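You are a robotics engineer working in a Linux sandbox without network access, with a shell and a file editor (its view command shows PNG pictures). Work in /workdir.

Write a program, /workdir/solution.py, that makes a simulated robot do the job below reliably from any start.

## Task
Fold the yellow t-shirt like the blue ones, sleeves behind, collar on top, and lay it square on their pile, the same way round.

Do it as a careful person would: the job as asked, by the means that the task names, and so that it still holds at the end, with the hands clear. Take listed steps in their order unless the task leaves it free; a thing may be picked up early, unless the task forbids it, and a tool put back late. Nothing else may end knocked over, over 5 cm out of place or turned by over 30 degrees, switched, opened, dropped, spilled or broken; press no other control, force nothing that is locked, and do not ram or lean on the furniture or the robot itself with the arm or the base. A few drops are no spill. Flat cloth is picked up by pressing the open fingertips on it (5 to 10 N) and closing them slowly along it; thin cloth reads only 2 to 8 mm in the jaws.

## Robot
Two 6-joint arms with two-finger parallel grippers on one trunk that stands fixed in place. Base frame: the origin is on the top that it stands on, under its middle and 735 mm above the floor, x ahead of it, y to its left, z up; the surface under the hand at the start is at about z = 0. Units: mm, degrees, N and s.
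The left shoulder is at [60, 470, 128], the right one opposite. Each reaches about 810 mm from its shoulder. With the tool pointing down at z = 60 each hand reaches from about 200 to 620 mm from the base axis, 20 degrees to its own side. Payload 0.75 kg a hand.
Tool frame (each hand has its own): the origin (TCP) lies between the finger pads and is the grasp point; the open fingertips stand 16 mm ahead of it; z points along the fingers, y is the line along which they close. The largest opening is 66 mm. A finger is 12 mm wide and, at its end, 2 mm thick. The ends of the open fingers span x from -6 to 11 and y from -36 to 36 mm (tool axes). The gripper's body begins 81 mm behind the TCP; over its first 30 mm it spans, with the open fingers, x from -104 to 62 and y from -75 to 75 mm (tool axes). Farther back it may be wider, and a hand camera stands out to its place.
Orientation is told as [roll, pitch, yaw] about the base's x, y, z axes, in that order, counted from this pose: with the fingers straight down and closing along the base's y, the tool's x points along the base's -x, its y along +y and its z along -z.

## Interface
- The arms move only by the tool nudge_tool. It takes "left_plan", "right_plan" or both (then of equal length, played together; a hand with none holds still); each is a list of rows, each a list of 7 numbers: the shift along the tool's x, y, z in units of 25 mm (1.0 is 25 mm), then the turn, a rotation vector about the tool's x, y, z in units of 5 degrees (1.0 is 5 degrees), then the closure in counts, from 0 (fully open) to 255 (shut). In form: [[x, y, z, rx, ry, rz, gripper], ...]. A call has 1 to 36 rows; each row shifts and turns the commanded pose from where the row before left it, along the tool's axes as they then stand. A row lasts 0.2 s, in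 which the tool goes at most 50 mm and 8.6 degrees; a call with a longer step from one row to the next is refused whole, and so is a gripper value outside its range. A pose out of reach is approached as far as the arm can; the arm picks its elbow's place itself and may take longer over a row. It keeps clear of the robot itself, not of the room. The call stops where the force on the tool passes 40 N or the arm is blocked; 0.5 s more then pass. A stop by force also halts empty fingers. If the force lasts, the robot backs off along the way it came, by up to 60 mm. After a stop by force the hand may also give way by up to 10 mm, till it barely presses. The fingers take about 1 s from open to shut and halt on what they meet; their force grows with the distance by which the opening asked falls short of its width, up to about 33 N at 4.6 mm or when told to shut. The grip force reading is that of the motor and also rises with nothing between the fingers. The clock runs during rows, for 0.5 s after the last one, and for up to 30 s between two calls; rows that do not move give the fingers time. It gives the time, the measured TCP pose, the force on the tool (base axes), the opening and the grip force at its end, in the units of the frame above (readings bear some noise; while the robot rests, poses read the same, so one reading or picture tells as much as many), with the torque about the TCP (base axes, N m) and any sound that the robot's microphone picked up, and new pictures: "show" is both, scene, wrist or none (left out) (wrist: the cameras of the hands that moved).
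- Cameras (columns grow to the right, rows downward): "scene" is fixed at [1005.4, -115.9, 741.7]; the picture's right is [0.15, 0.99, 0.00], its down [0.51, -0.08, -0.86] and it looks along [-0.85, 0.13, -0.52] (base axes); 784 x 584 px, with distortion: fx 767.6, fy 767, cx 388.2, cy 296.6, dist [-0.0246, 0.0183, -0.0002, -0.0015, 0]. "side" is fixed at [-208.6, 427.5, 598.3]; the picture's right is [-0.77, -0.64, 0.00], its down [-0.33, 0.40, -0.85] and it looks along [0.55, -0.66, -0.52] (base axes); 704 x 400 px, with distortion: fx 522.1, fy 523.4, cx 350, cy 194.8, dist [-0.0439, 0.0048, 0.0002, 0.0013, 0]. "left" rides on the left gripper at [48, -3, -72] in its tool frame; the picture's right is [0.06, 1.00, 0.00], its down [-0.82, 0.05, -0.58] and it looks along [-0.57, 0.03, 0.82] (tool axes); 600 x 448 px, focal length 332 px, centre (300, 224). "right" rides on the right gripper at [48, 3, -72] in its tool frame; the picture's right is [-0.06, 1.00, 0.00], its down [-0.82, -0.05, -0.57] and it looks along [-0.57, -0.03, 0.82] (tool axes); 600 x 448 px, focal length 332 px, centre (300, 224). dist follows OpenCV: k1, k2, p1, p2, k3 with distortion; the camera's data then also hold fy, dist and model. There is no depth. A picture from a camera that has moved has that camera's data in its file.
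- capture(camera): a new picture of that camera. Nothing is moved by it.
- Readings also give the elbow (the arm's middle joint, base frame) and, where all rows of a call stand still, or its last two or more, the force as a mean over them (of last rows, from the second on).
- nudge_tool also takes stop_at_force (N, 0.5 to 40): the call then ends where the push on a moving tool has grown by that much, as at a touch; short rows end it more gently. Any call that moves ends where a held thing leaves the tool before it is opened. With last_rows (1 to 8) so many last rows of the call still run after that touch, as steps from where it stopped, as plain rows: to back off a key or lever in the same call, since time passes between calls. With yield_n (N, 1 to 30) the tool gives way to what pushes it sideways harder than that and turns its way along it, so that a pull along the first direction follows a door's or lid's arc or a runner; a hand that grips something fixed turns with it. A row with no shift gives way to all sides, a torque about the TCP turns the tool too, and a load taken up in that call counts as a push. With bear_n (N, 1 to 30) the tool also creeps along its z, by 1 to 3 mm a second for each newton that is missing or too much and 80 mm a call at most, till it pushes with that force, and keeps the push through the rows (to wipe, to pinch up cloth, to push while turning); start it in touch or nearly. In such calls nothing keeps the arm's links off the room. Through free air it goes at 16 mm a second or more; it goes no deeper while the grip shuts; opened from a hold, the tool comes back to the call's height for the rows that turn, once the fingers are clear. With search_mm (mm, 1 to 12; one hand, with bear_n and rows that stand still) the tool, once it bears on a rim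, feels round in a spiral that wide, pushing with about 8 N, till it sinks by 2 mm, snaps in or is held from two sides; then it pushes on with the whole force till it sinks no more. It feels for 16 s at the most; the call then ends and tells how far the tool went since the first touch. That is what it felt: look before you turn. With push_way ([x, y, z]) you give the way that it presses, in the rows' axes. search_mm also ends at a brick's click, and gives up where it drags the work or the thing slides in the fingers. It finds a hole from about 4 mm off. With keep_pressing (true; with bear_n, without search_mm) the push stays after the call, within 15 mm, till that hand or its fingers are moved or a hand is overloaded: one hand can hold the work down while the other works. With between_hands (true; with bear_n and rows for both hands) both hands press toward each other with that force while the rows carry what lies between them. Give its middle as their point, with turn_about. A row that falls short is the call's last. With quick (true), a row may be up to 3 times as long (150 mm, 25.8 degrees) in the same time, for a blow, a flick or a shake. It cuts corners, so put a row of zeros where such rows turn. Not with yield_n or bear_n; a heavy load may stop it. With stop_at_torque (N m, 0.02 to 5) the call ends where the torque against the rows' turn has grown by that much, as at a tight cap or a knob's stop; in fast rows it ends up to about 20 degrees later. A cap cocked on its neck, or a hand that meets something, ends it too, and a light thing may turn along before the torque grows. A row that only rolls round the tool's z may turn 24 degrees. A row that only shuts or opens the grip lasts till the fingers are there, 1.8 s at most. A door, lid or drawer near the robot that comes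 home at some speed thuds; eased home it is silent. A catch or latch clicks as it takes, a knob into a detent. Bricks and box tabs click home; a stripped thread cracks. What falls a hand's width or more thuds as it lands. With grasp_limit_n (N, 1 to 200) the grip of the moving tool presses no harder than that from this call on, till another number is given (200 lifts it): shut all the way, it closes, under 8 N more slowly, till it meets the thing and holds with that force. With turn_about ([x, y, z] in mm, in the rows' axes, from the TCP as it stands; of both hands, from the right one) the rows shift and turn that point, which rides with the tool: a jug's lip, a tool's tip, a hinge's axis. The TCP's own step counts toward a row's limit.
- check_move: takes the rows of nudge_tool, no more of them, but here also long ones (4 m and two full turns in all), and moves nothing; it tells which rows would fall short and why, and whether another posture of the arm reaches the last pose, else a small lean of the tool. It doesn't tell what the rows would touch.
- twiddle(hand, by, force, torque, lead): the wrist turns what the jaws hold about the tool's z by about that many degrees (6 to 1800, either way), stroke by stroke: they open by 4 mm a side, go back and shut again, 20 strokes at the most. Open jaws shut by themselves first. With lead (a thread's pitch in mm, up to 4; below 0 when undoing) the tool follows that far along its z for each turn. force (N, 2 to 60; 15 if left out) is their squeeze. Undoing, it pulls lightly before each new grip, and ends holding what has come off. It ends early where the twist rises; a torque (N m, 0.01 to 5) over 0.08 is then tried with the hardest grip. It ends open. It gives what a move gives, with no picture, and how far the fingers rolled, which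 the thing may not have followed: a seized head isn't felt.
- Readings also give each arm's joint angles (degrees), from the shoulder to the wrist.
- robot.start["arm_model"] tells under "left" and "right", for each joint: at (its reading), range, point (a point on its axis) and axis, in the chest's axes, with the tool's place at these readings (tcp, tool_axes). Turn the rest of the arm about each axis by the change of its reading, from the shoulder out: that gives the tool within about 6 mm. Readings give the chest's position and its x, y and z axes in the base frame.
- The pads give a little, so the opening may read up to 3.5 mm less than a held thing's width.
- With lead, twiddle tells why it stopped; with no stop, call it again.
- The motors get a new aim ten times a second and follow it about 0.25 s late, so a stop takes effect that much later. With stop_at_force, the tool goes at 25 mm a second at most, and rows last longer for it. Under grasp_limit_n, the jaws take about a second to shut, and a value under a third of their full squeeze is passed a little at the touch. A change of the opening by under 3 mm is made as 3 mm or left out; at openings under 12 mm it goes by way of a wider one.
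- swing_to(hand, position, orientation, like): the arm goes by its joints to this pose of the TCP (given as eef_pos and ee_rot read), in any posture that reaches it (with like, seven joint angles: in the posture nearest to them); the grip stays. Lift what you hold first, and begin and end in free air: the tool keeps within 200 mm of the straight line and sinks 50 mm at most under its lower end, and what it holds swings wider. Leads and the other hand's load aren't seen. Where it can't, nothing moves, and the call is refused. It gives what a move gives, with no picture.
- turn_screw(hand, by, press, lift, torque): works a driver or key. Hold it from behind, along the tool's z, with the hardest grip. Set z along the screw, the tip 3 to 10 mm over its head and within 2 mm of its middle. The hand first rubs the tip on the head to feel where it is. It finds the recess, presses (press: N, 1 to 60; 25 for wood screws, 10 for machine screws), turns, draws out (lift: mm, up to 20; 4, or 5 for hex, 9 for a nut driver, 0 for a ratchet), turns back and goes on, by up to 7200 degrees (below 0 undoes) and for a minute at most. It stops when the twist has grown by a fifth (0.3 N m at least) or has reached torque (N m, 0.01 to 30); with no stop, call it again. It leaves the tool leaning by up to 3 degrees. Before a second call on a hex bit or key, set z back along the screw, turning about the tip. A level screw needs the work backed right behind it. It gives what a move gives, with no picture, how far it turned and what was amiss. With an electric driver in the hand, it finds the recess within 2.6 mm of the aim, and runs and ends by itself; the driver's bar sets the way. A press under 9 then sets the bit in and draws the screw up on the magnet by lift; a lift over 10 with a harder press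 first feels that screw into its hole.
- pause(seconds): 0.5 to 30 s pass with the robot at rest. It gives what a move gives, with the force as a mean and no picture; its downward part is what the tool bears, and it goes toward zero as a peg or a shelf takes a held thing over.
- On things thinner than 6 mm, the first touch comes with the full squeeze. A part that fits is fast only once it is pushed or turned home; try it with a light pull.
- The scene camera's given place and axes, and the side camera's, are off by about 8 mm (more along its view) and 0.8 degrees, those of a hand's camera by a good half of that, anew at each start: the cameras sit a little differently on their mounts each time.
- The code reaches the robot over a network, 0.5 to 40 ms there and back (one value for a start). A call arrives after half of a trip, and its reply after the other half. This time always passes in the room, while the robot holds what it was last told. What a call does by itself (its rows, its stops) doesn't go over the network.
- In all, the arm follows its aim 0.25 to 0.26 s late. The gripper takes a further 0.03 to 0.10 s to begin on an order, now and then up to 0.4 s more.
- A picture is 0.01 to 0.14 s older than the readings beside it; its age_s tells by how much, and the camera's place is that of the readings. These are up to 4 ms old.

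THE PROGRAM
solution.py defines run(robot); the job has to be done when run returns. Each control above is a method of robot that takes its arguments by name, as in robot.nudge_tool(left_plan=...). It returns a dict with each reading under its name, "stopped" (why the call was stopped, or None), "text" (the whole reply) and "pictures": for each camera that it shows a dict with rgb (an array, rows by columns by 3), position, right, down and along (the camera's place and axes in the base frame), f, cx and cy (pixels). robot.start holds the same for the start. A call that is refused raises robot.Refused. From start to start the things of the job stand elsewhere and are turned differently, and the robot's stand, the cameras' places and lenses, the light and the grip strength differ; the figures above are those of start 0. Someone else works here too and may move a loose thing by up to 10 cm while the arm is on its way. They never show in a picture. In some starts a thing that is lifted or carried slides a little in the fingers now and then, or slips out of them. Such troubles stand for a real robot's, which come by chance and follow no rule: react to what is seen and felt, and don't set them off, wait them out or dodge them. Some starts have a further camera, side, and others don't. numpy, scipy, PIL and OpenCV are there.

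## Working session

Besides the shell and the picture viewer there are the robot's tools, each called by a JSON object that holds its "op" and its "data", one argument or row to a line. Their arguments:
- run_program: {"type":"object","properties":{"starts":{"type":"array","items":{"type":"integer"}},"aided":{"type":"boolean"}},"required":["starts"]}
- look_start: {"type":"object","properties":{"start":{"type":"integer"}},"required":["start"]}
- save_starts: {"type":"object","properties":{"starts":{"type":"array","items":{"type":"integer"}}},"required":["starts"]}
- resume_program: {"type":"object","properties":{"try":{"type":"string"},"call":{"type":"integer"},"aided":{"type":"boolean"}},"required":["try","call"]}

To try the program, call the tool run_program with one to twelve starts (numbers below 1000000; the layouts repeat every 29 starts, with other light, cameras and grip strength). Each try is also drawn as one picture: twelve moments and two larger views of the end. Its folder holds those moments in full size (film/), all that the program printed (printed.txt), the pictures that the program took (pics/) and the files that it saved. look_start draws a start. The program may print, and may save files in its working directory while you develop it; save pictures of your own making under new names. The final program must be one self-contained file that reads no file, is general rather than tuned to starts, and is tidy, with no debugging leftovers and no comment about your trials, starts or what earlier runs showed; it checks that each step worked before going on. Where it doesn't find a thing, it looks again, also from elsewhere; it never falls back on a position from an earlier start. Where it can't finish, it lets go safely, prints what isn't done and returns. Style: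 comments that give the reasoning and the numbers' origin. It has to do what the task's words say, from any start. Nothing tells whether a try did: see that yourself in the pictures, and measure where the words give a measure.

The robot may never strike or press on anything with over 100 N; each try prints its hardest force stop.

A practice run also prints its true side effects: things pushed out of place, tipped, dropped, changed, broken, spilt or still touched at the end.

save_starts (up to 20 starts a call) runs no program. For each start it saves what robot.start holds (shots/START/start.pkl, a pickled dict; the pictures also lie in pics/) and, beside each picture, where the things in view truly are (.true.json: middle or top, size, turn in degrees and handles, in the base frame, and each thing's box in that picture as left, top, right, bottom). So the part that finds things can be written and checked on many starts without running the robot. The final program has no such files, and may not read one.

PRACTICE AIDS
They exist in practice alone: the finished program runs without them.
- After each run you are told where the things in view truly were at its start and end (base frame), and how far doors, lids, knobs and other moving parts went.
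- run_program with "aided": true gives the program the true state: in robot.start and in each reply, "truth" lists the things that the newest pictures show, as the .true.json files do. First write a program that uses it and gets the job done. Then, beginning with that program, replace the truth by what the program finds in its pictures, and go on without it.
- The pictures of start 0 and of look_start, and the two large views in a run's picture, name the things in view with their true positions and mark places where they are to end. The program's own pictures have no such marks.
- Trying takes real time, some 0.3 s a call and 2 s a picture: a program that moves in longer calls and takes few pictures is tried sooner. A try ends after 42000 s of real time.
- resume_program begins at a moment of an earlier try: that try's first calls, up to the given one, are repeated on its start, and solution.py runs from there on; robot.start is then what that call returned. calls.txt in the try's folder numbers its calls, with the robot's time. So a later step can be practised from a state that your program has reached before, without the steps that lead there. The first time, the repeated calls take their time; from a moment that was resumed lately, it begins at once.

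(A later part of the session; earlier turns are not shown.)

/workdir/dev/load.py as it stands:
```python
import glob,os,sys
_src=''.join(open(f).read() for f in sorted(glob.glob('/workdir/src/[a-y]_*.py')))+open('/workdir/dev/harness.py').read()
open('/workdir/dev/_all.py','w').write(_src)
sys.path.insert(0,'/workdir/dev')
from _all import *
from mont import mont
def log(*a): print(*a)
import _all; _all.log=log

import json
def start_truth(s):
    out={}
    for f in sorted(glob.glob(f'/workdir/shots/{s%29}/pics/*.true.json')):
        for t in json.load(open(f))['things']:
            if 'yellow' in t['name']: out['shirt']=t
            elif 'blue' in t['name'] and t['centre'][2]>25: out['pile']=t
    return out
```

{"op": "run_program", "data": {
  "starts": [0,1,3,4,8,9,10,11,13,19,20,26],
  "aided": true
}}

```text
start 0: the program ran to its end; ended at 290 s after 180 calls; force stops 0; side effects: none; picture: runs/011_start0/film.png
truly, at the start (base frame, mm): yellow t-shirt middle [210.0, -41.0, 31.0], its own corners (two of the hem, then the upper outer ends) [[180.0, -57.0, 8.0], [206.0, -60.0, 1.0], [280.0, -119.0, 1.0], [169.0, 54.0, 2.0]], the middle of its top edge [251.0, -18.0, 2.0], 21% lying open; folded blue t-shirt middle [271.0, -322.0, 31.0], turned -55.0 degrees; folded blue t-shirt middle [274.0, -322.0, 10.0], turned -56.0 degrees
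truly, at the end (base frame, mm): yellow t-shirt middle [281.0, -346.0, 58.0], its own corners (two of the hem, then the upper outer ends) [[356.0, -255.0, 44.0], [340.0, -365.0, 43.0], [261.0, -361.0, 47.0], [356.0, -213.0, 10.0]], the middle of its top edge [336.0, -296.0, 45.0], 28% lying open; folded blue t-shirt middle [271.0, -322.0, 31.0], turned -55.0 degrees; folded blue t-shirt middle [274.0, -322.0, 10.0], turned -57.0 degrees

start 1: the program ran to its end; ended at 302 s after 192 calls; force stops 0; side effects: none; picture: runs/011_start1/film.png
truly, at the start (base frame, mm): yellow t-shirt middle [304.0, 53.0, 31.0], its own corners (two of the hem, then the upper outer ends) [[338.0, 52.0, 8.0], [316.0, 68.0, 1.0], [278.0, 153.0, 1.0], [295.0, -51.0, 2.0]], the middle of its top edge [257.0, 51.0, 2.0], 21% lying open; folded blue t-shirt middle [315.0, 444.0, 31.0], turned 82.0 degrees; folded blue t-shirt middle [313.0, 446.0, 10.0], turned 81.0 degrees
truly, at the end (base frame, mm): yellow t-shirt middle [310.0, 444.0, 61.0], its own corners (two of the hem, then the upper outer ends) [[258.0, 384.0, 43.0], [238.0, 554.0, 35.0], [189.0, 423.0, 36.0], [280.0, 468.0, 68.0]], the middle of its top edge [238.0, 484.0, 48.0], 27% lying open; folded blue t-shirt middle [315.0, 443.0, 31.0], turned 82.0 degrees; folded blue t-shirt middle [313.0, 446.0, 10.0], turned 81.0 degrees

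start 3: the program ran to its end; ended at 274 s after 165 calls; force stops 0; side effects: none; picture: runs/011_start3/film.png
truly, at the start (base frame, mm): yellow t-shirt middle [149.0, 183.0, 31.0], its own corners (two of the hem, then the upper outer ends) [[120.0, 166.0, 8.0], [146.0, 164.0, 1.0], [221.0, 107.0, 1.0], [106.0, 277.0, 2.0]], the middle of its top edge [190.0, 207.0, 2.0], 22% lying open; folded blue t-shirt middle [167.0, -238.0, 31.0], turned -70.0 degrees; folded blue t-shirt middle [170.0, -239.0, 10.0], turned -71.0 degrees
truly, at the end (base frame, mm): yellow t-shirt middle [176.0, -247.0, 62.0], its own corners (two of the hem, then the upper outer ends) [[257.0, -185.0, 43.0], [296.0, -290.0, 31.0], [286.0, -211.0, 40.0], [184.0, -219.0, 64.0]], the middle of its top edge [238.0, -245.0, 43.0], 26% lying open; folded blue t-shirt middle [167.0, -238.0, 31.0], turned -70.0 degrees; folded blue t-shirt middle [170.0, -239.0, 10.0], turned -71.0 degrees

start 4: the program ran to its end; ended at 180 s after 94 calls; force stops 0; side effects: none; picture: runs/011_start4/film.png
truly, at the start (base frame, mm): yellow t-shirt middle [321.0, 76.0, 31.0], its own corners (two of the hem, then the upper outer ends) [[354.0, 82.0, 8.0], [330.0, 93.0, 1.0], [280.0, 172.0, 1.0], [328.0, -27.0, 2.0]], the middle of its top edge [274.0, 68.0, 2.0], 22% lying open; folded blue t-shirt middle [321.0, 482.0, 31.0], turned 55.0 degrees; folded blue t-shirt middle [320.0, 485.0, 10.0], turned 54.0 degrees
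truly, at the end (base frame, mm): yellow t-shirt middle [289.0, 7.0, 8.0], its own corners (two of the hem, then the upper outer ends) [[69.0, -38.0, 20.0], [85.0, 71.0, 6.0], [411.0, -8.0, 15.0], [402.0, 9.0, 36.0]], the middle of its top edge [485.0, 11.0, 2.0], 54% lying open

start 8: the program ran to its end; ended at 295 s after 173 calls; force stops 0; side effects: none; picture: runs/011_start8/film.png
truly, at the start (base frame, mm): yellow t-shirt middle [364.0, -190.0, 31.0], its own corners (two of the hem, then the upper outer ends) [[397.0, -193.0, 8.0], [377.0, -176.0, 1.0], [344.0, -88.0, 1.0], [349.0, -293.0, 2.0]], the middle of its top edge [317.0, -189.0, 2.0], 22% lying open; folded blue t-shirt middle [254.0, 247.0, 31.0], turned 56.0 degrees; folded blue t-shirt middle [253.0, 251.0, 10.0], turned 55.0 degrees
truly, at the end (base frame, mm): yellow t-shirt middle [266.0, 241.0, 59.0], its own corners (two of the hem, then the upper outer ends) [[141.0, 229.0, 58.0], [266.0, 359.0, 20.0], [250.0, 290.0, 58.0], [227.0, 232.0, 58.0]], the middle of its top edge [204.0, 299.0, 43.0], 28% lying open; folded blue t-shirt middle [254.0, 247.0, 31.0], turned 56.0 degrees; folded blue t-shirt middle [253.0, 250.0, 10.0], turned 55.0 degrees

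start 9: the program ran to its end; ended at 295 s after 174 calls; force stops 0; side effects: none; picture: runs/011_start9/film.png
truly, at the start (base frame, mm): yellow t-shirt middle [205.0, 213.0, 31.0], its own corners (two of the hem, then the upper outer ends) [[171.0, 216.0, 8.0], [192.0, 199.0, 1.0], [224.0, 111.0, 1.0], [221.0, 316.0, 2.0]], the middle of its top edge [252.0, 211.0, 2.0], 21% lying open; folded blue t-shirt middle [161.0, -188.0, 31.0], turned -112.0 degrees; folded blue t-shirt middle [163.0, -191.0, 10.0], turned -113.0 degrees
truly, at the end (base frame, mm): yellow t-shirt middle [173.0, -194.0, 59.0], its own corners (two of the hem, then the upper outer ends) [[289.0, -208.0, 38.0], [216.0, -300.0, 49.0], [161.0, -212.0, 47.0], [289.0, -136.0, 1.0]], the middle of its top edge [230.0, -275.0, 43.0], 27% lying open; folded blue t-shirt middle [160.0, -193.0, 31.0], turned -112.0 degrees; folded blue t-shirt middle [162.0, -192.0, 10.0], turned -114.0 degrees

start 10: the program ran to its end; ended at 289 s after 166 calls; force stops 0; side effects: none; picture: runs/011_start10/film.png
truly, at the start (base frame, mm): yellow t-shirt middle [216.0, 73.0, 31.0], its own corners (two of the hem, then the upper outer ends) [[192.0, 50.0, 8.0], [218.0, 54.0, 1.0], [305.0, 18.0, 1.0], [151.0, 153.0, 2.0]], the middle of its top edge [249.0, 106.0, 2.0], 22% lying open; folded blue t-shirt middle [249.0, -233.0, 31.0], turned -102.0 degrees; folded blue t-shirt middle [251.0, -236.0, 10.0], turned -103.0 degrees
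truly, at the end (base frame, mm): yellow t-shirt middle [268.0, -247.0, 62.0], its own corners (two of the hem, then the upper outer ends) [[316.0, -193.0, 43.0], [292.0, -348.0, 47.0], [304.0, -262.0, 58.0], [380.0, -199.0, 8.0]], the middle of its top edge [368.0, -274.0, 32.0], 27% lying open; folded blue t-shirt middle [248.0, -233.0, 31.0], turned -102.0 degrees; folded blue t-shirt middle [250.0, -236.0, 10.0], turned -103.0 degrees

start 11: the program ran to its end; ended at 292 s after 180 calls; force stops 0; side effects: child tee is still touched; picture: runs/011_start11/film.png
truly, at the start (base frame, mm): yellow t-shirt middle [291.0, -48.0, 31.0], its own corners (two of the hem, then the upper outer ends) [[321.0, -32.0, 8.0], [294.0, -29.0, 1.0], [221.0, 29.0, 1.0], [332.0, -142.0, 2.0]], the middle of its top edge [250.0, -71.0, 2.0], 21% lying open; folded blue t-shirt middle [286.0, 370.0, 31.0], turned 113.0 degrees; folded blue t-shirt middle [283.0, 371.0, 10.0], turned 112.0 degrees
truly, at the end (base frame, mm): yellow t-shirt middle [262.0, 368.0, 61.0], its own corners (two of the hem, then the upper outer ends) [[179.0, 287.0, 47.0], [177.0, 405.0, 43.0], [246.0, 380.0, 61.0], [164.0, 317.0, 52.0]], the middle of its top edge [209.0, 327.0, 43.0], 26% lying open; folded blue t-shirt middle [287.0, 370.0, 31.0], turned 113.0 degrees; folded blue t-shirt middle [283.0, 371.0, 10.0], turned 112.0 degrees

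start 13: the program ran to its end; ended at 311 s after 187 calls; force stops 0; side effects: none; picture: runs/011_start13/film.png
truly, at the start (base frame, mm): yellow t-shirt middle [131.0, 150.0, 31.0], its own corners (two of the hem, then the upper outer ends) [[98.0, 147.0, 8.0], [121.0, 134.0, 1.0], [167.0, 52.0, 1.0], [130.0, 254.0, 2.0]], the middle of its top edge [178.0, 156.0, 2.0], 21% lying open; folded blue t-shirt middle [152.0, -234.0, 31.0], turned -66.0 degrees; folded blue t-shirt middle [156.0, -235.0, 10.0], turned -67.0 degrees
truly, at the end (base frame, mm): yellow t-shirt middle [169.0, -252.0, 60.0], its own corners (two of the hem, then the upper outer ends) [[233.0, -157.0, 46.0], [257.0, -307.0, 29.0], [250.0, -276.0, 58.0], [259.0, -189.0, 44.0]], the middle of its top edge [244.0, -257.0, 43.0], 26% lying open; folded blue t-shirt middle [151.0, -242.0, 31.0], turned -66.0 degrees; folded blue t-shirt middle [155.0, -238.0, 10.0], turned -67.0 degrees

start 19: the program ran to its end; ended at 253 s after 148 calls; force stops 0; side effects: none; picture: runs/011_start19/film.png
truly, at the start (base frame, mm): yellow t-shirt middle [313.0, 55.0, 31.0], its own corners (two of the hem, then the upper outer ends) [[343.0, 70.0, 8.0], [317.0, 74.0, 1.0], [245.0, 134.0, 1.0], [352.0, -41.0, 2.0]], the middle of its top edge [272.0, 33.0, 2.0], 22% lying open; folded blue t-shirt middle [380.0, 393.0, 31.0], turned 91.0 degrees; folded blue t-shirt middle [377.0, 396.0, 10.0], turned 90.0 degrees
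truly, at the end (base frame, mm): yellow t-shirt middle [369.0, 401.0, 61.0], its own corners (two of the hem, then the upper outer ends) [[272.0, 326.0, 48.0], [324.0, 472.0, 43.0], [317.0, 395.0, 46.0], [267.0, 388.0, 44.0]], the middle of its top edge [265.0, 423.0, 42.0], 25% lying open; folded blue t-shirt middle [380.0, 393.0, 31.0], turned 91.0 degrees; folded blue t-shirt middle [377.0, 396.0, 10.0], turned 90.0 degrees

start 20: the program ran to its end; ended at 251 s after 146 calls; force stops 0; side effects: child tee is still touched; picture: runs/011_start20/film.png
truly, at the start (base frame, mm): yellow t-shirt middle [257.0, -32.0, 31.0], its own corners (two of the hem, then the upper outer ends) [[291.0, -33.0, 8.0], [269.0, -17.0, 1.0], [231.0, 69.0, 1.0], [248.0, -136.0, 2.0]], the middle of its top edge [210.0, -33.0, 2.0], 22% lying open; folded blue t-shirt middle [303.0, 320.0, 31.0], turned 112.0 degrees; folded blue t-shirt middle [300.0, 321.0, 10.0], turned 110.0 degrees
truly, at the end (base frame, mm): yellow t-shirt middle [301.0, -8.0, 10.0], its own corners (two of the hem, then the upper outer ends) [[91.0, -46.0, 23.0], [108.0, 82.0, 22.0], [372.0, 16.0, 29.0], [352.0, -43.0, 20.0]], the middle of its top edge [507.0, -16.0, 2.0], 55% lying open; folded blue t-shirt middle [303.0, 320.0, 31.0], turned 112.0 degrees; folded blue t-shirt middle [300.0, 321.0, 10.0], turned 110.0 degrees

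start 26: the program ran to its end; ended at 311 s after 183 calls; force stops 0; side effects: none; picture: runs/011_start26/film.png
truly, at the start (base frame, mm): yellow t-shirt middle [127.0, 161.0, 31.0], its own corners (two of the hem, then the upper outer ends) [[94.0, 150.0, 8.0], [120.0, 143.0, 1.0], [181.0, 72.0, 1.0], [104.0, 261.0, 2.0]], the middle of its top edge [171.0, 176.0, 2.0], 21% lying open; folded blue t-shirt middle [179.0, -118.0, 31.0], turned -89.0 degrees
truly, at the end (base frame, mm): yellow t-shirt middle [272.0, -92.0, 39.0], its own corners (two of the hem, then the upper outer ends) [[47.0, -162.0, 23.0], [329.0, -152.0, 13.0], [346.0, -77.0, 19.0], [323.0, -72.0, 14.0]], the middle of its top edge [348.0, 21.0, 2.0], 32% lying open; folded blue t-shirt middle [179.0, -118.0, 31.0], turned -89.0 degrees; folded blue t-shirt middle [182.0, -120.0, 10.0], turned -90.0 degrees
```

```bash
cd /workdir; cat dev/zoom.py dev/crop.py; for s in 0 1 3 4 8 9 10 11 13 19 20 26; do echo "== $s"; grep -v "^  c" runs/011_start$s/log.txt | grep -E "VAR|pinch |taut |rms|Trouble|Error|packet" | grep -v call | cut -c1-110 | tr '\n' ';' | sed "s/'//g; s/\(\.[0-9]\)[0-9]*/\1/g"; echo; done
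```

```text
import sys; sys.path.insert(0,'/workdir/dev')
from load import *
# zoom.py W COLS size height files...: 1 mm top views about the shirt, 50 mm ticks
def zoom(f,size,height):
    vs=vload(f); m=footprint(vs,'shirt',height); c=MAP_POINTS[m].mean(0).round(-1)
    g=np.arange(size/2,-size/2,-1.); P=np.stack(np.broadcast_arrays(c[0]+g[:,None],c[1]+g[None,:]),-1)
    col=np.zeros(P.shape[:2]+(3,),np.float32); best=np.zeros(P.shape[:2])
    for v in vs:
        laid,q=project(v,v.colour,height,P); col[q>best]=laid[q>best]; best=np.maximum(best,q)
    im=np.ascontiguousarray(np.clip(col[...,::-1]*215,0,255).astype(np.uint8))
    for a in range(0,size,50):
        for b in range(0,size,50): cv2.circle(im,(a,b),1,(255,0,0),-1)
    cv2.putText(im,f.split('_start')[1].replace('.pkl','')+' '+str(c),(4,22),0,.7,(0,0,255),2); return im
if __name__=='__main__':
    fs=[f for a in sys.argv[5:] for f in sorted(glob.glob(a))]; w=int(sys.argv[1]); cols=int(sys.argv[2])
    ims=[cv2.resize(zoom(f,int(sys.argv[3]),float(sys.argv[4])),(w,w),interpolation=cv2.INTER_AREA if w<int(sys.argv[3]) else cv2.INTER_CUBIC) for f in fs]
    while len(ims)%cols: ims.append(ims[0]*0)
    cv2.imwrite('/workdir/view/a.jpg',np.vstack([np.hstack(ims[i:i+cols]) for i in range(0,len(ims),cols)]),[1,88])
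import sys,glob,cv2,numpy as np,os,re
sys.path.insert(0,'/workdir/dev'); from mont import mont
# usage: crop.py width cols files...   (top_* pictures are cropped to the middle of the table)
fs=[]
for a in sys.argv[3:]:
    g=sorted(glob.glob(a)); fs+=g or [None]
ims=[]
for f in fs:
    if f is None: ims.append(np.zeros((30,40,3),np.uint8)); continue
    im=cv2.imread(f)
    if os.path.basename(f).startswith('top'): im=im[60:420,150:630].copy()
    w=int(sys.argv[1]); s=min(w/im.shape[1],w*.75/im.shape[0]); im=cv2.resize(im,None,fx=s,fy=s,interpolation=cv2.INTER_AREA if s<1 else cv2.INTER_CUBIC)
    m=re.search(r'start(\d+)',f); cv2.putText(im,(m.group(1)+' ' if m else '')+os.path.basename(f)[:-4],(4,14),0,0.5,(0,0,255),2); ims.append(im)
mont(ims,'/workdir/view/a.jpg',int(sys.argv[1]),int(sys.argv[2]))
== 0
VAR (1, 3, F1, 0, 20, 35);pinch {left: 2.5, right: 3.1};taut 423.3;pinch {left: 2.5, right: 2.5};taut 292.8;rms 5.2;pinch {right: 2.5};pinch {left: 2.8};pinch {right: 2.5};pinch {left: 3.1};pinch {right: 2.2, left: 2.8};packet 208.7 228.4;pinch {right: 3.4};
== 1
VAR (0, 5, F2, 0, 0, 35);pinch {right: 2.6, left: 4.2};taut 215.7;pinch {left: 6.4, right: 6.6};taut 243.2;rms 18.5;pinch {left: 2.9, right: 2.6};taut 304.8;rms 8.0;pinch {left: 2.2};pinch {left: 2.2};pinch {right: 3.5};pinch {right: 3.1};pinch {left: 3.5, right: 5.7};packet 250.4 222.5;pinch {left: 5.9};
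== 3
VAR (1, 5, F3, 0, 20, 0);pinch {left: 2.2, right: 3.2};taut 443.1;pinch {left: 2.4, right: 2.4};taut 304.2;rms 3.0;pinch {left: 3.2, right: 3.0};pinch {left: 2.4};pinch {left: 4.6};pinch {right: 4.3, left: 3.2};packet 193.3 225.9;pinch {right: 3.5};
== 4
VAR (1, 3, F3, 45, 20, 35);pinch {right: 2.5, left: 5.0};taut 407.0;pinch {left: 3.1, right: 3.1};taut 287.8;rms 5.7;pinch {right: 3.1, left: 2.8};pinch {left: 1.6, right: 2.5};    try: job(robot,arms,eyes);    do(arms,best_plan(table,ways,35),36);    log(pinch,pinch(arms,p,opening)); p.follow(arms,-3); p.settle(arms,4); let_go(arms,p,24);    plan.follow(arms, 1, closure=ajar);    raise Trouble(arms.state["stopped"] or "a hand fell short of its path");<run_path>.Trouble: a hand fell short of its path;
== 8
VAR (0, 3, F1, 45, 0, 0);pinch {left: 2.9, right: 2.4};taut 220.6;pinch {left: 4.8, right: 3.1};taut 301.0;rms 3.5;pinch {left: 2.9};pinch {right: 4.8};pinch {left: 2.9};pinch {right: 2.2};pinch {right: 2.2, left: 2.2};packet 250.7 219.7;pinch {left: 6.2};
== 9
VAR (0, 5, F2, 45, 20, 35);pinch {right: 3.1, left: 2.6};taut 222.6;pinch {left: 3.2, right: 2.4};taut 307.7;rms 5.7;pinch {left: 3.6};pinch {right: 6.5};pinch {left: 3.7};pinch {left: 3.4};pinch {right: 3.2, left: 3.9};packet 200.8 211.3;pinch {right: 3.6};
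== 10
VAR (0, 3, F3, 0, 30, 35);pinch {left: 2.2, right: 4.0};taut 222.4;pinch {left: 4.3, right: 3.7};taut 282.7;rms 8.5;pinch {left: 3.1, right: 1.9};pinch {left: 3.4};pinch {left: 1.6};pinch {left: 1.6, right: 2.2};packet 235.8 226.2;pinch {right: 4.0};
== 11
VAR (1, 5, F1, 0, 30, 35);pinch {left: 3.6, right: 2.2};taut 433.5;pinch {left: 2.4, right: 2.2};taut 311.4;rms 5.8;pinch {left: 2.7};pinch {right: 2.2};pinch {left: 2.4};pinch {right: 2.4};pinch {left: 2.7, right: 2.9};packet 250.9 229.8;pinch {left: 3.4};
== 13
VAR (1, 3, F2, 0, 10, 35);pinch {left: 2.1, right: 3.6};taut 421.3;pinch {left: 2.3, right: 2.5};taut 296.0;rms 6.9;pinch {left: 2.9};pinch {right: 2.3};pinch {left: 2.9};pinch {left: 2.1};pinch {right: 2.1, left: 2.1};packet 230.0 228.7;pinch {right: 3.4};
== 19
VAR (1, 5, F3, 0, 10, 20);pinch {left: 3.4, right: 2.8};taut 445.8;pinch {left: 2.5, right: 2.2};taut 306.3;rms 7.4;pinch {right: 3.7, left: 1.9};pinch {left: 1.6, right: 2.8};pinch {left: 3.1, right: 2.5};packet 202.0 213.9;pinch {left: 3.4};
== 20
VAR (0, 3, F2, 45, 20, 20);pinch {right: 2.2, left: 4.2};taut 218.5;pinch {right: 2.6, left: 2.6};taut 274.2;rms 9.1;pinch {left: 2.9, right: 2.9};taut 286.2;rms 7.1;pinch {left: 2.6};pinch {left: 2.6};pinch {right: 2.9};pinch {right: 2.6};    try: job(robot,arms,eyes);    do(arms,best_plan(table,ways,35),36);    log(pinch,pinch(arms,p,opening)); p.follow(arms,-3); p.settle(arms,4); let_go(arms,p,24);    plan.follow(arms, 1, closure=ajar);    raise Trouble(arms.state["stopped"] or "a hand fell short of its path");<run_path>.Trouble: a hand fell short of its path;
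== 26
VAR (1, 5, F1, 45, 20, 35);pinch {right: 5.0, left: 2.4};taut 437.3;pinch {left: 3.2, right: 3.2};taut 307.4;rms 3.3;pinch {right: 4.3};pinch {left: 2.8};pinch {left: 3.0};pinch {left: 3.0};pinch {right: 2.9, left: 0.0};packet 205.9 306.3;pinch {right: 2.0};
```

```bash
cd /workdir && python dev/zoom.py 1600 4 620 3 $(for s in 0 1 3 4 8 9 10 11 13 19 20 26; do echo runs/011_start$s/v_2.pkl; done)
```

```text
(no output)
```

```bash
cd /workdir && python dev/zoom.py 400 4 620 3 $(for s in 0 1 3 4 8 9 10 11 13 19 20 26; do echo runs/011_start$s/v_2.pkl; done)
```

```text
(no output)
```

View /workdir/view/a.jpg

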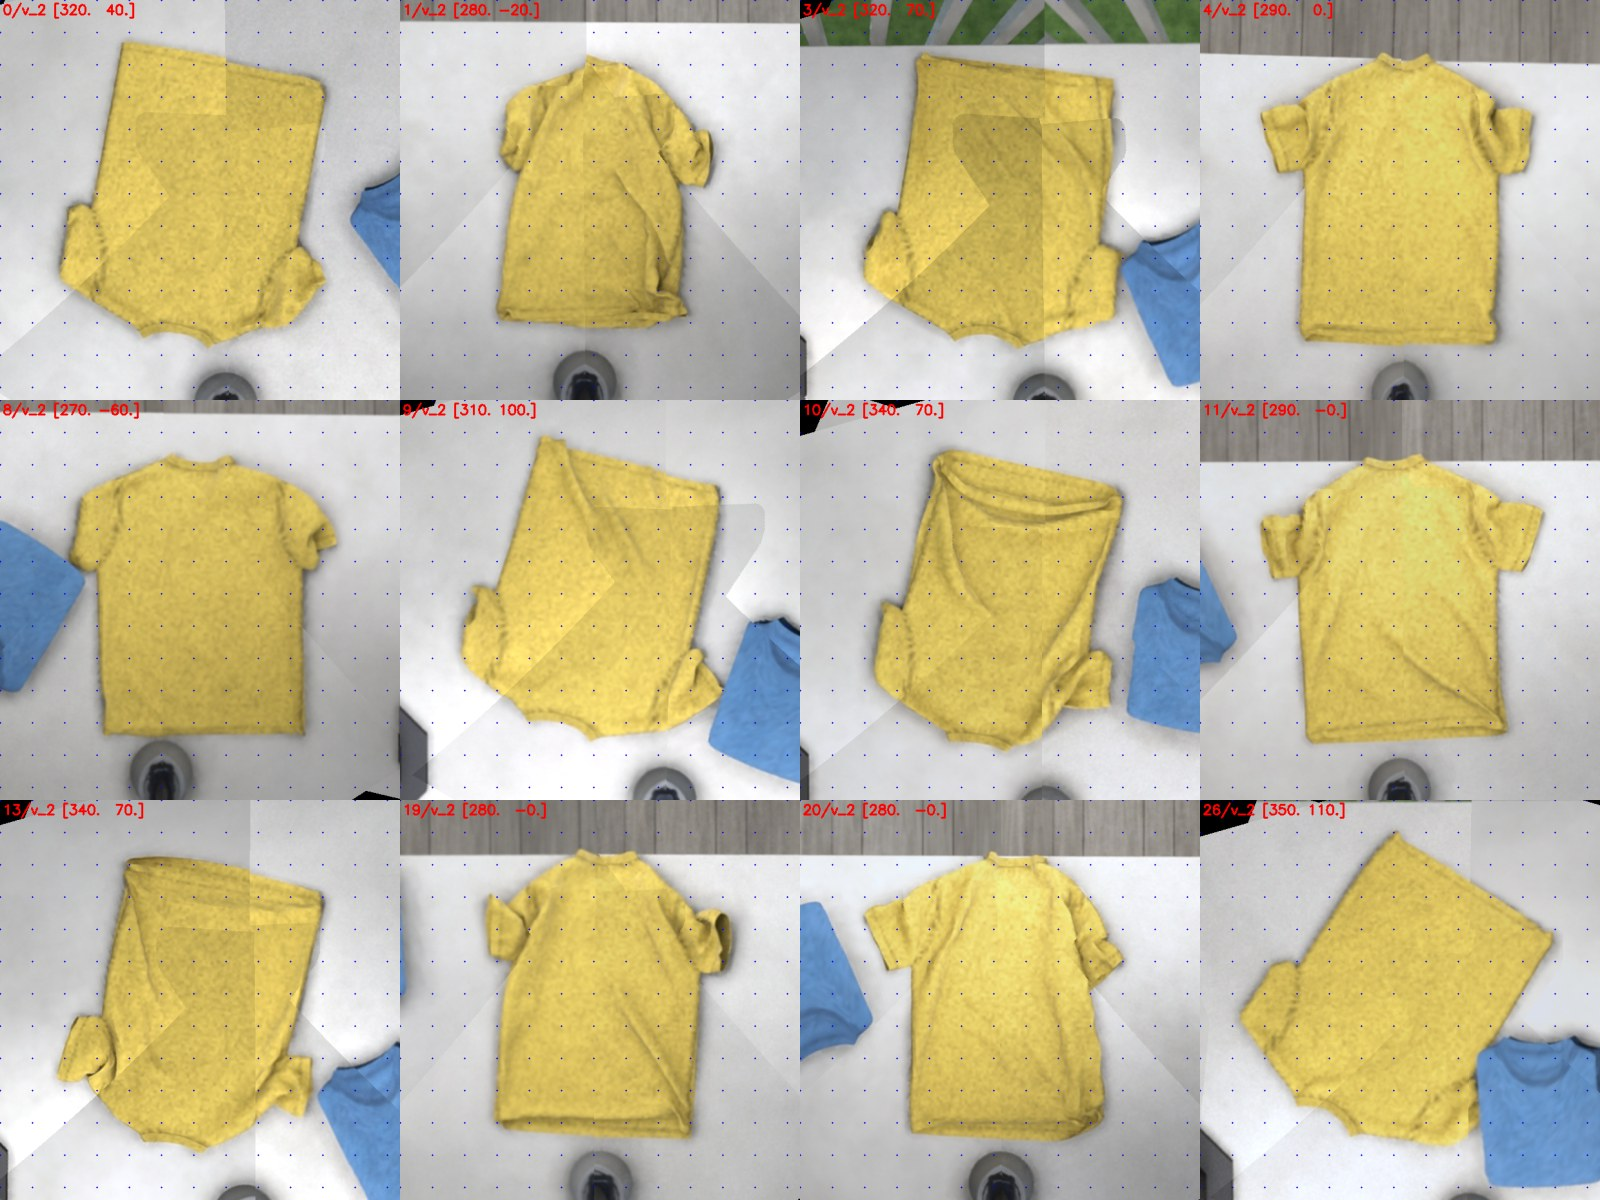

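```bash
cd /workdir && python dev/zoom.py 320 5 520 4 $(for s in 0 8 11 9 13; do echo runs/011_start$s/v_3?.pkl runs/011_start$s/v_4.pkl; done); cp view/a.jpg view/b.jpg; ls runs/011_start{3,4,10,19}/v_3* runs/011_start{3,4,10,19}/v_4*; python dev/zoom.py 400 4 520 4 runs/011_start3/v_3?.pkl runs/011_start3/v_4.pkl runs/011_start10/v_3?.pkl runs/011_start10/v_4.pkl runs/011_start19/v_3?.pkl runs/011_start19/v_4.pkl runs/011_start4/v_32.pkl
```

```text
runs/011_start10/v_31.pkl
runs/011_start10/v_32.pkl
runs/011_start10/v_33.pkl
runs/011_start10/v_4.pkl
runs/011_start19/v_31.pkl
runs/011_start19/v_32.pkl
runs/011_start19/v_4.pkl
runs/011_start3/v_31.pkl
runs/011_start3/v_32.pkl
runs/011_start3/v_33.pkl
runs/011_start3/v_4.pkl
runs/011_start4/v_31.pkl
runs/011_start4/v_32.pklls: cannot access 'runs/011_start4/v_4*': No such file or directory
```

View /workdir/view/b.jpg

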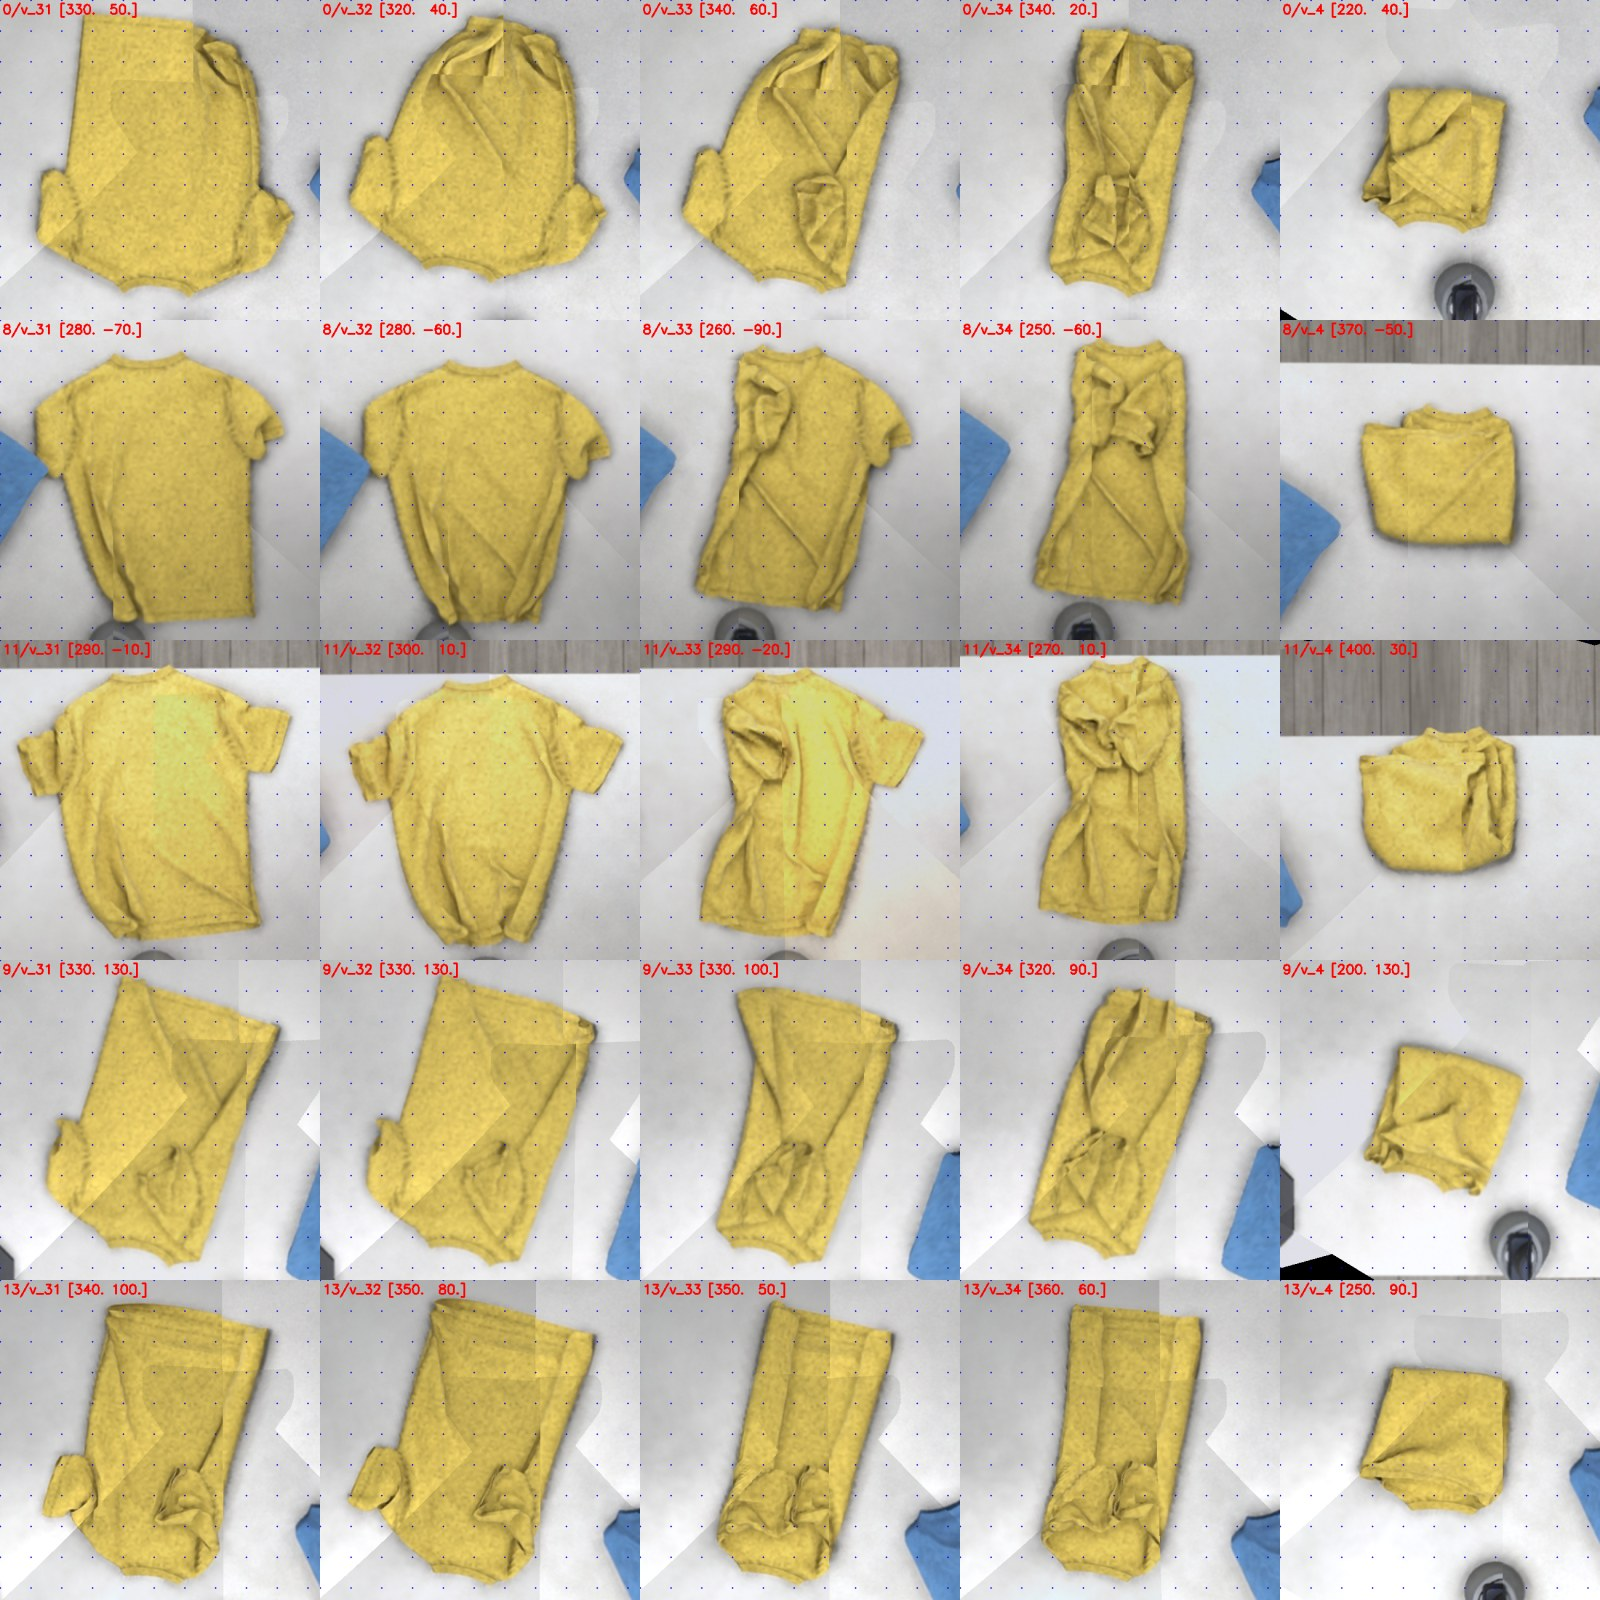

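View /workdir/view/a.jpg

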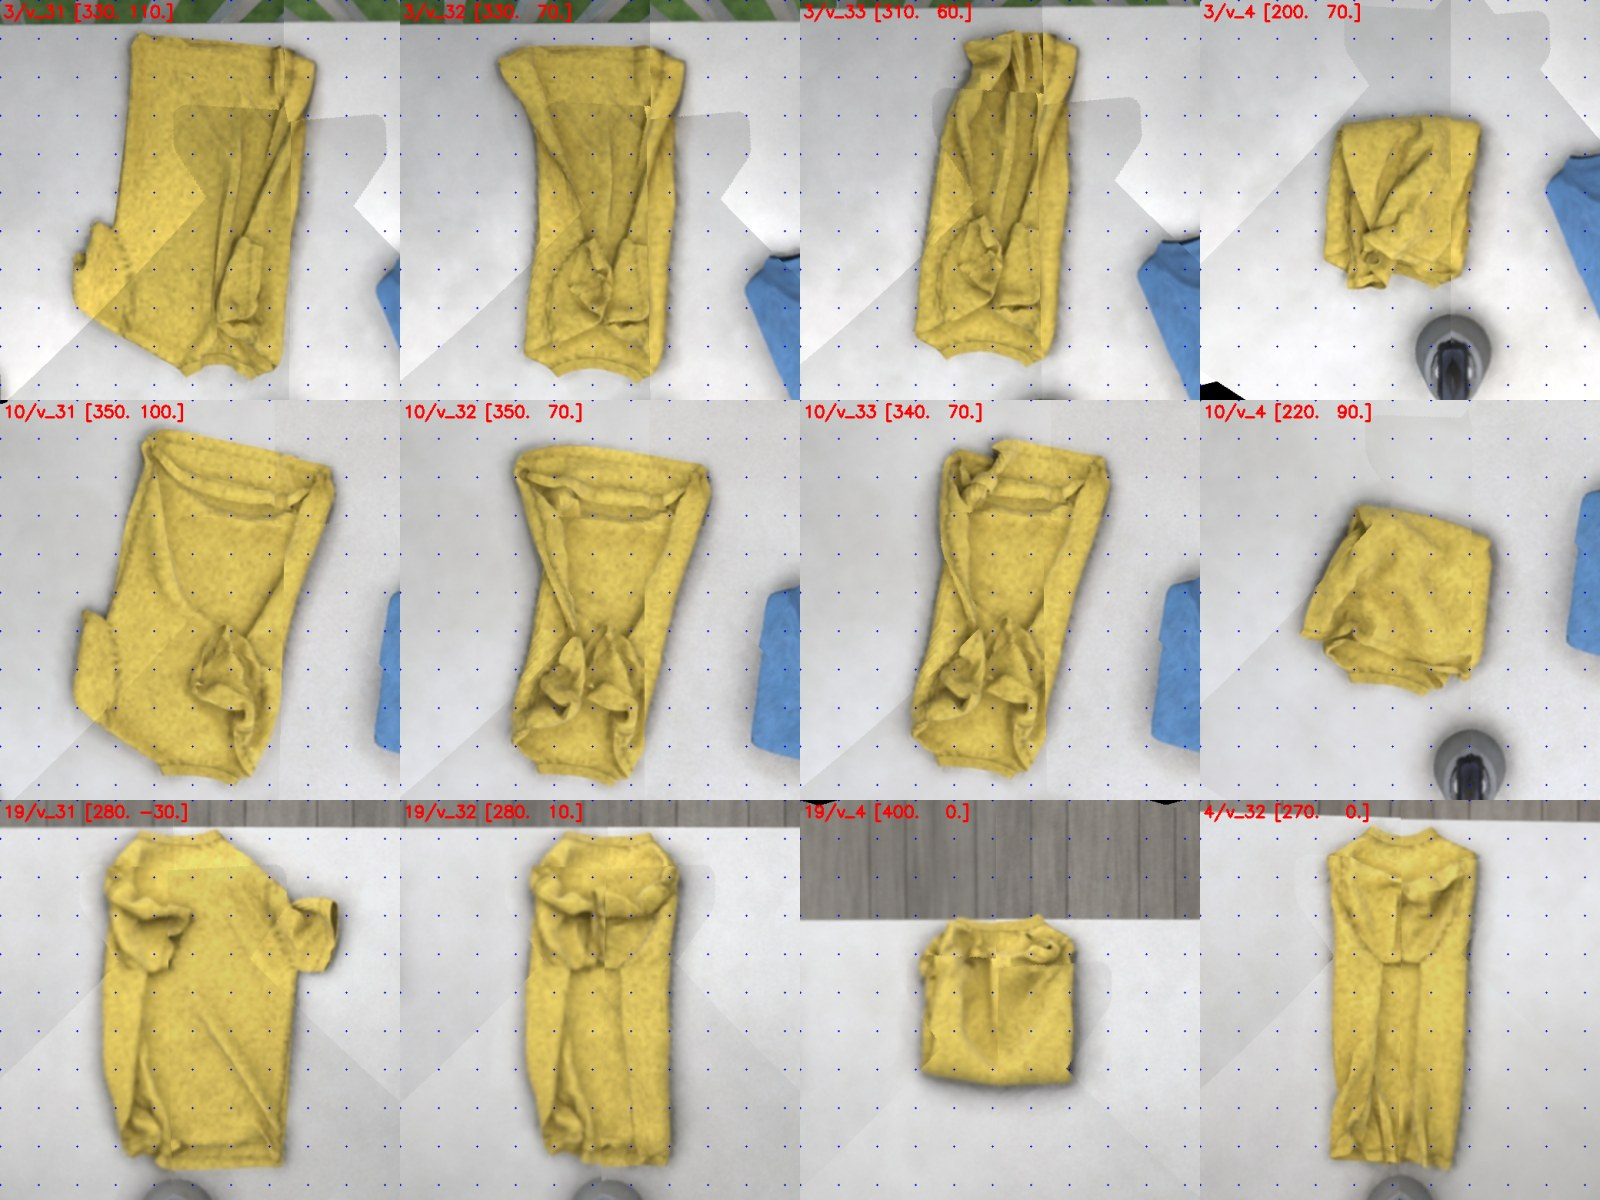

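```bash
cd /workdir && python dev/zoom.py 400 4 400 55 $(for s in 0 1 3 8 9 10 11 13 19; do echo runs/011_start$s/v_5.pkl; done); cp view/a.jpg view/b.jpg; ls runs/011_start19/*.jpg; python dev/crop.py 530 3 runs/011_start19/s*_t{pinch,hang,over,laid}_*.jpg runs/011_start19/s*_end_scene.jpg
```

```text
runs/011_start19/s022_ataut_scene.jpg
runs/011_start19/s023_ataut_side.jpg
runs/011_start19/s044_btaut_scene.jpg
runs/011_start19/s045_btaut_side.jpg
runs/011_start19/s126_tpinch_left.jpg
runs/011_start19/s128_thang_scene.jpg
runs/011_start19/s129_thang_side.jpg
runs/011_start19/s131_tover_scene.jpg
runs/011_start19/s132_tover_side.jpg
runs/011_start19/s135_tlaid_left.jpg
runs/011_start19/s136_tlaid_scene.jpg
runs/011_start19/s137_tlaid_side.jpg
runs/011_start19/s147_end_scene.jpg
runs/011_start19/s148_end_side.jpg
```

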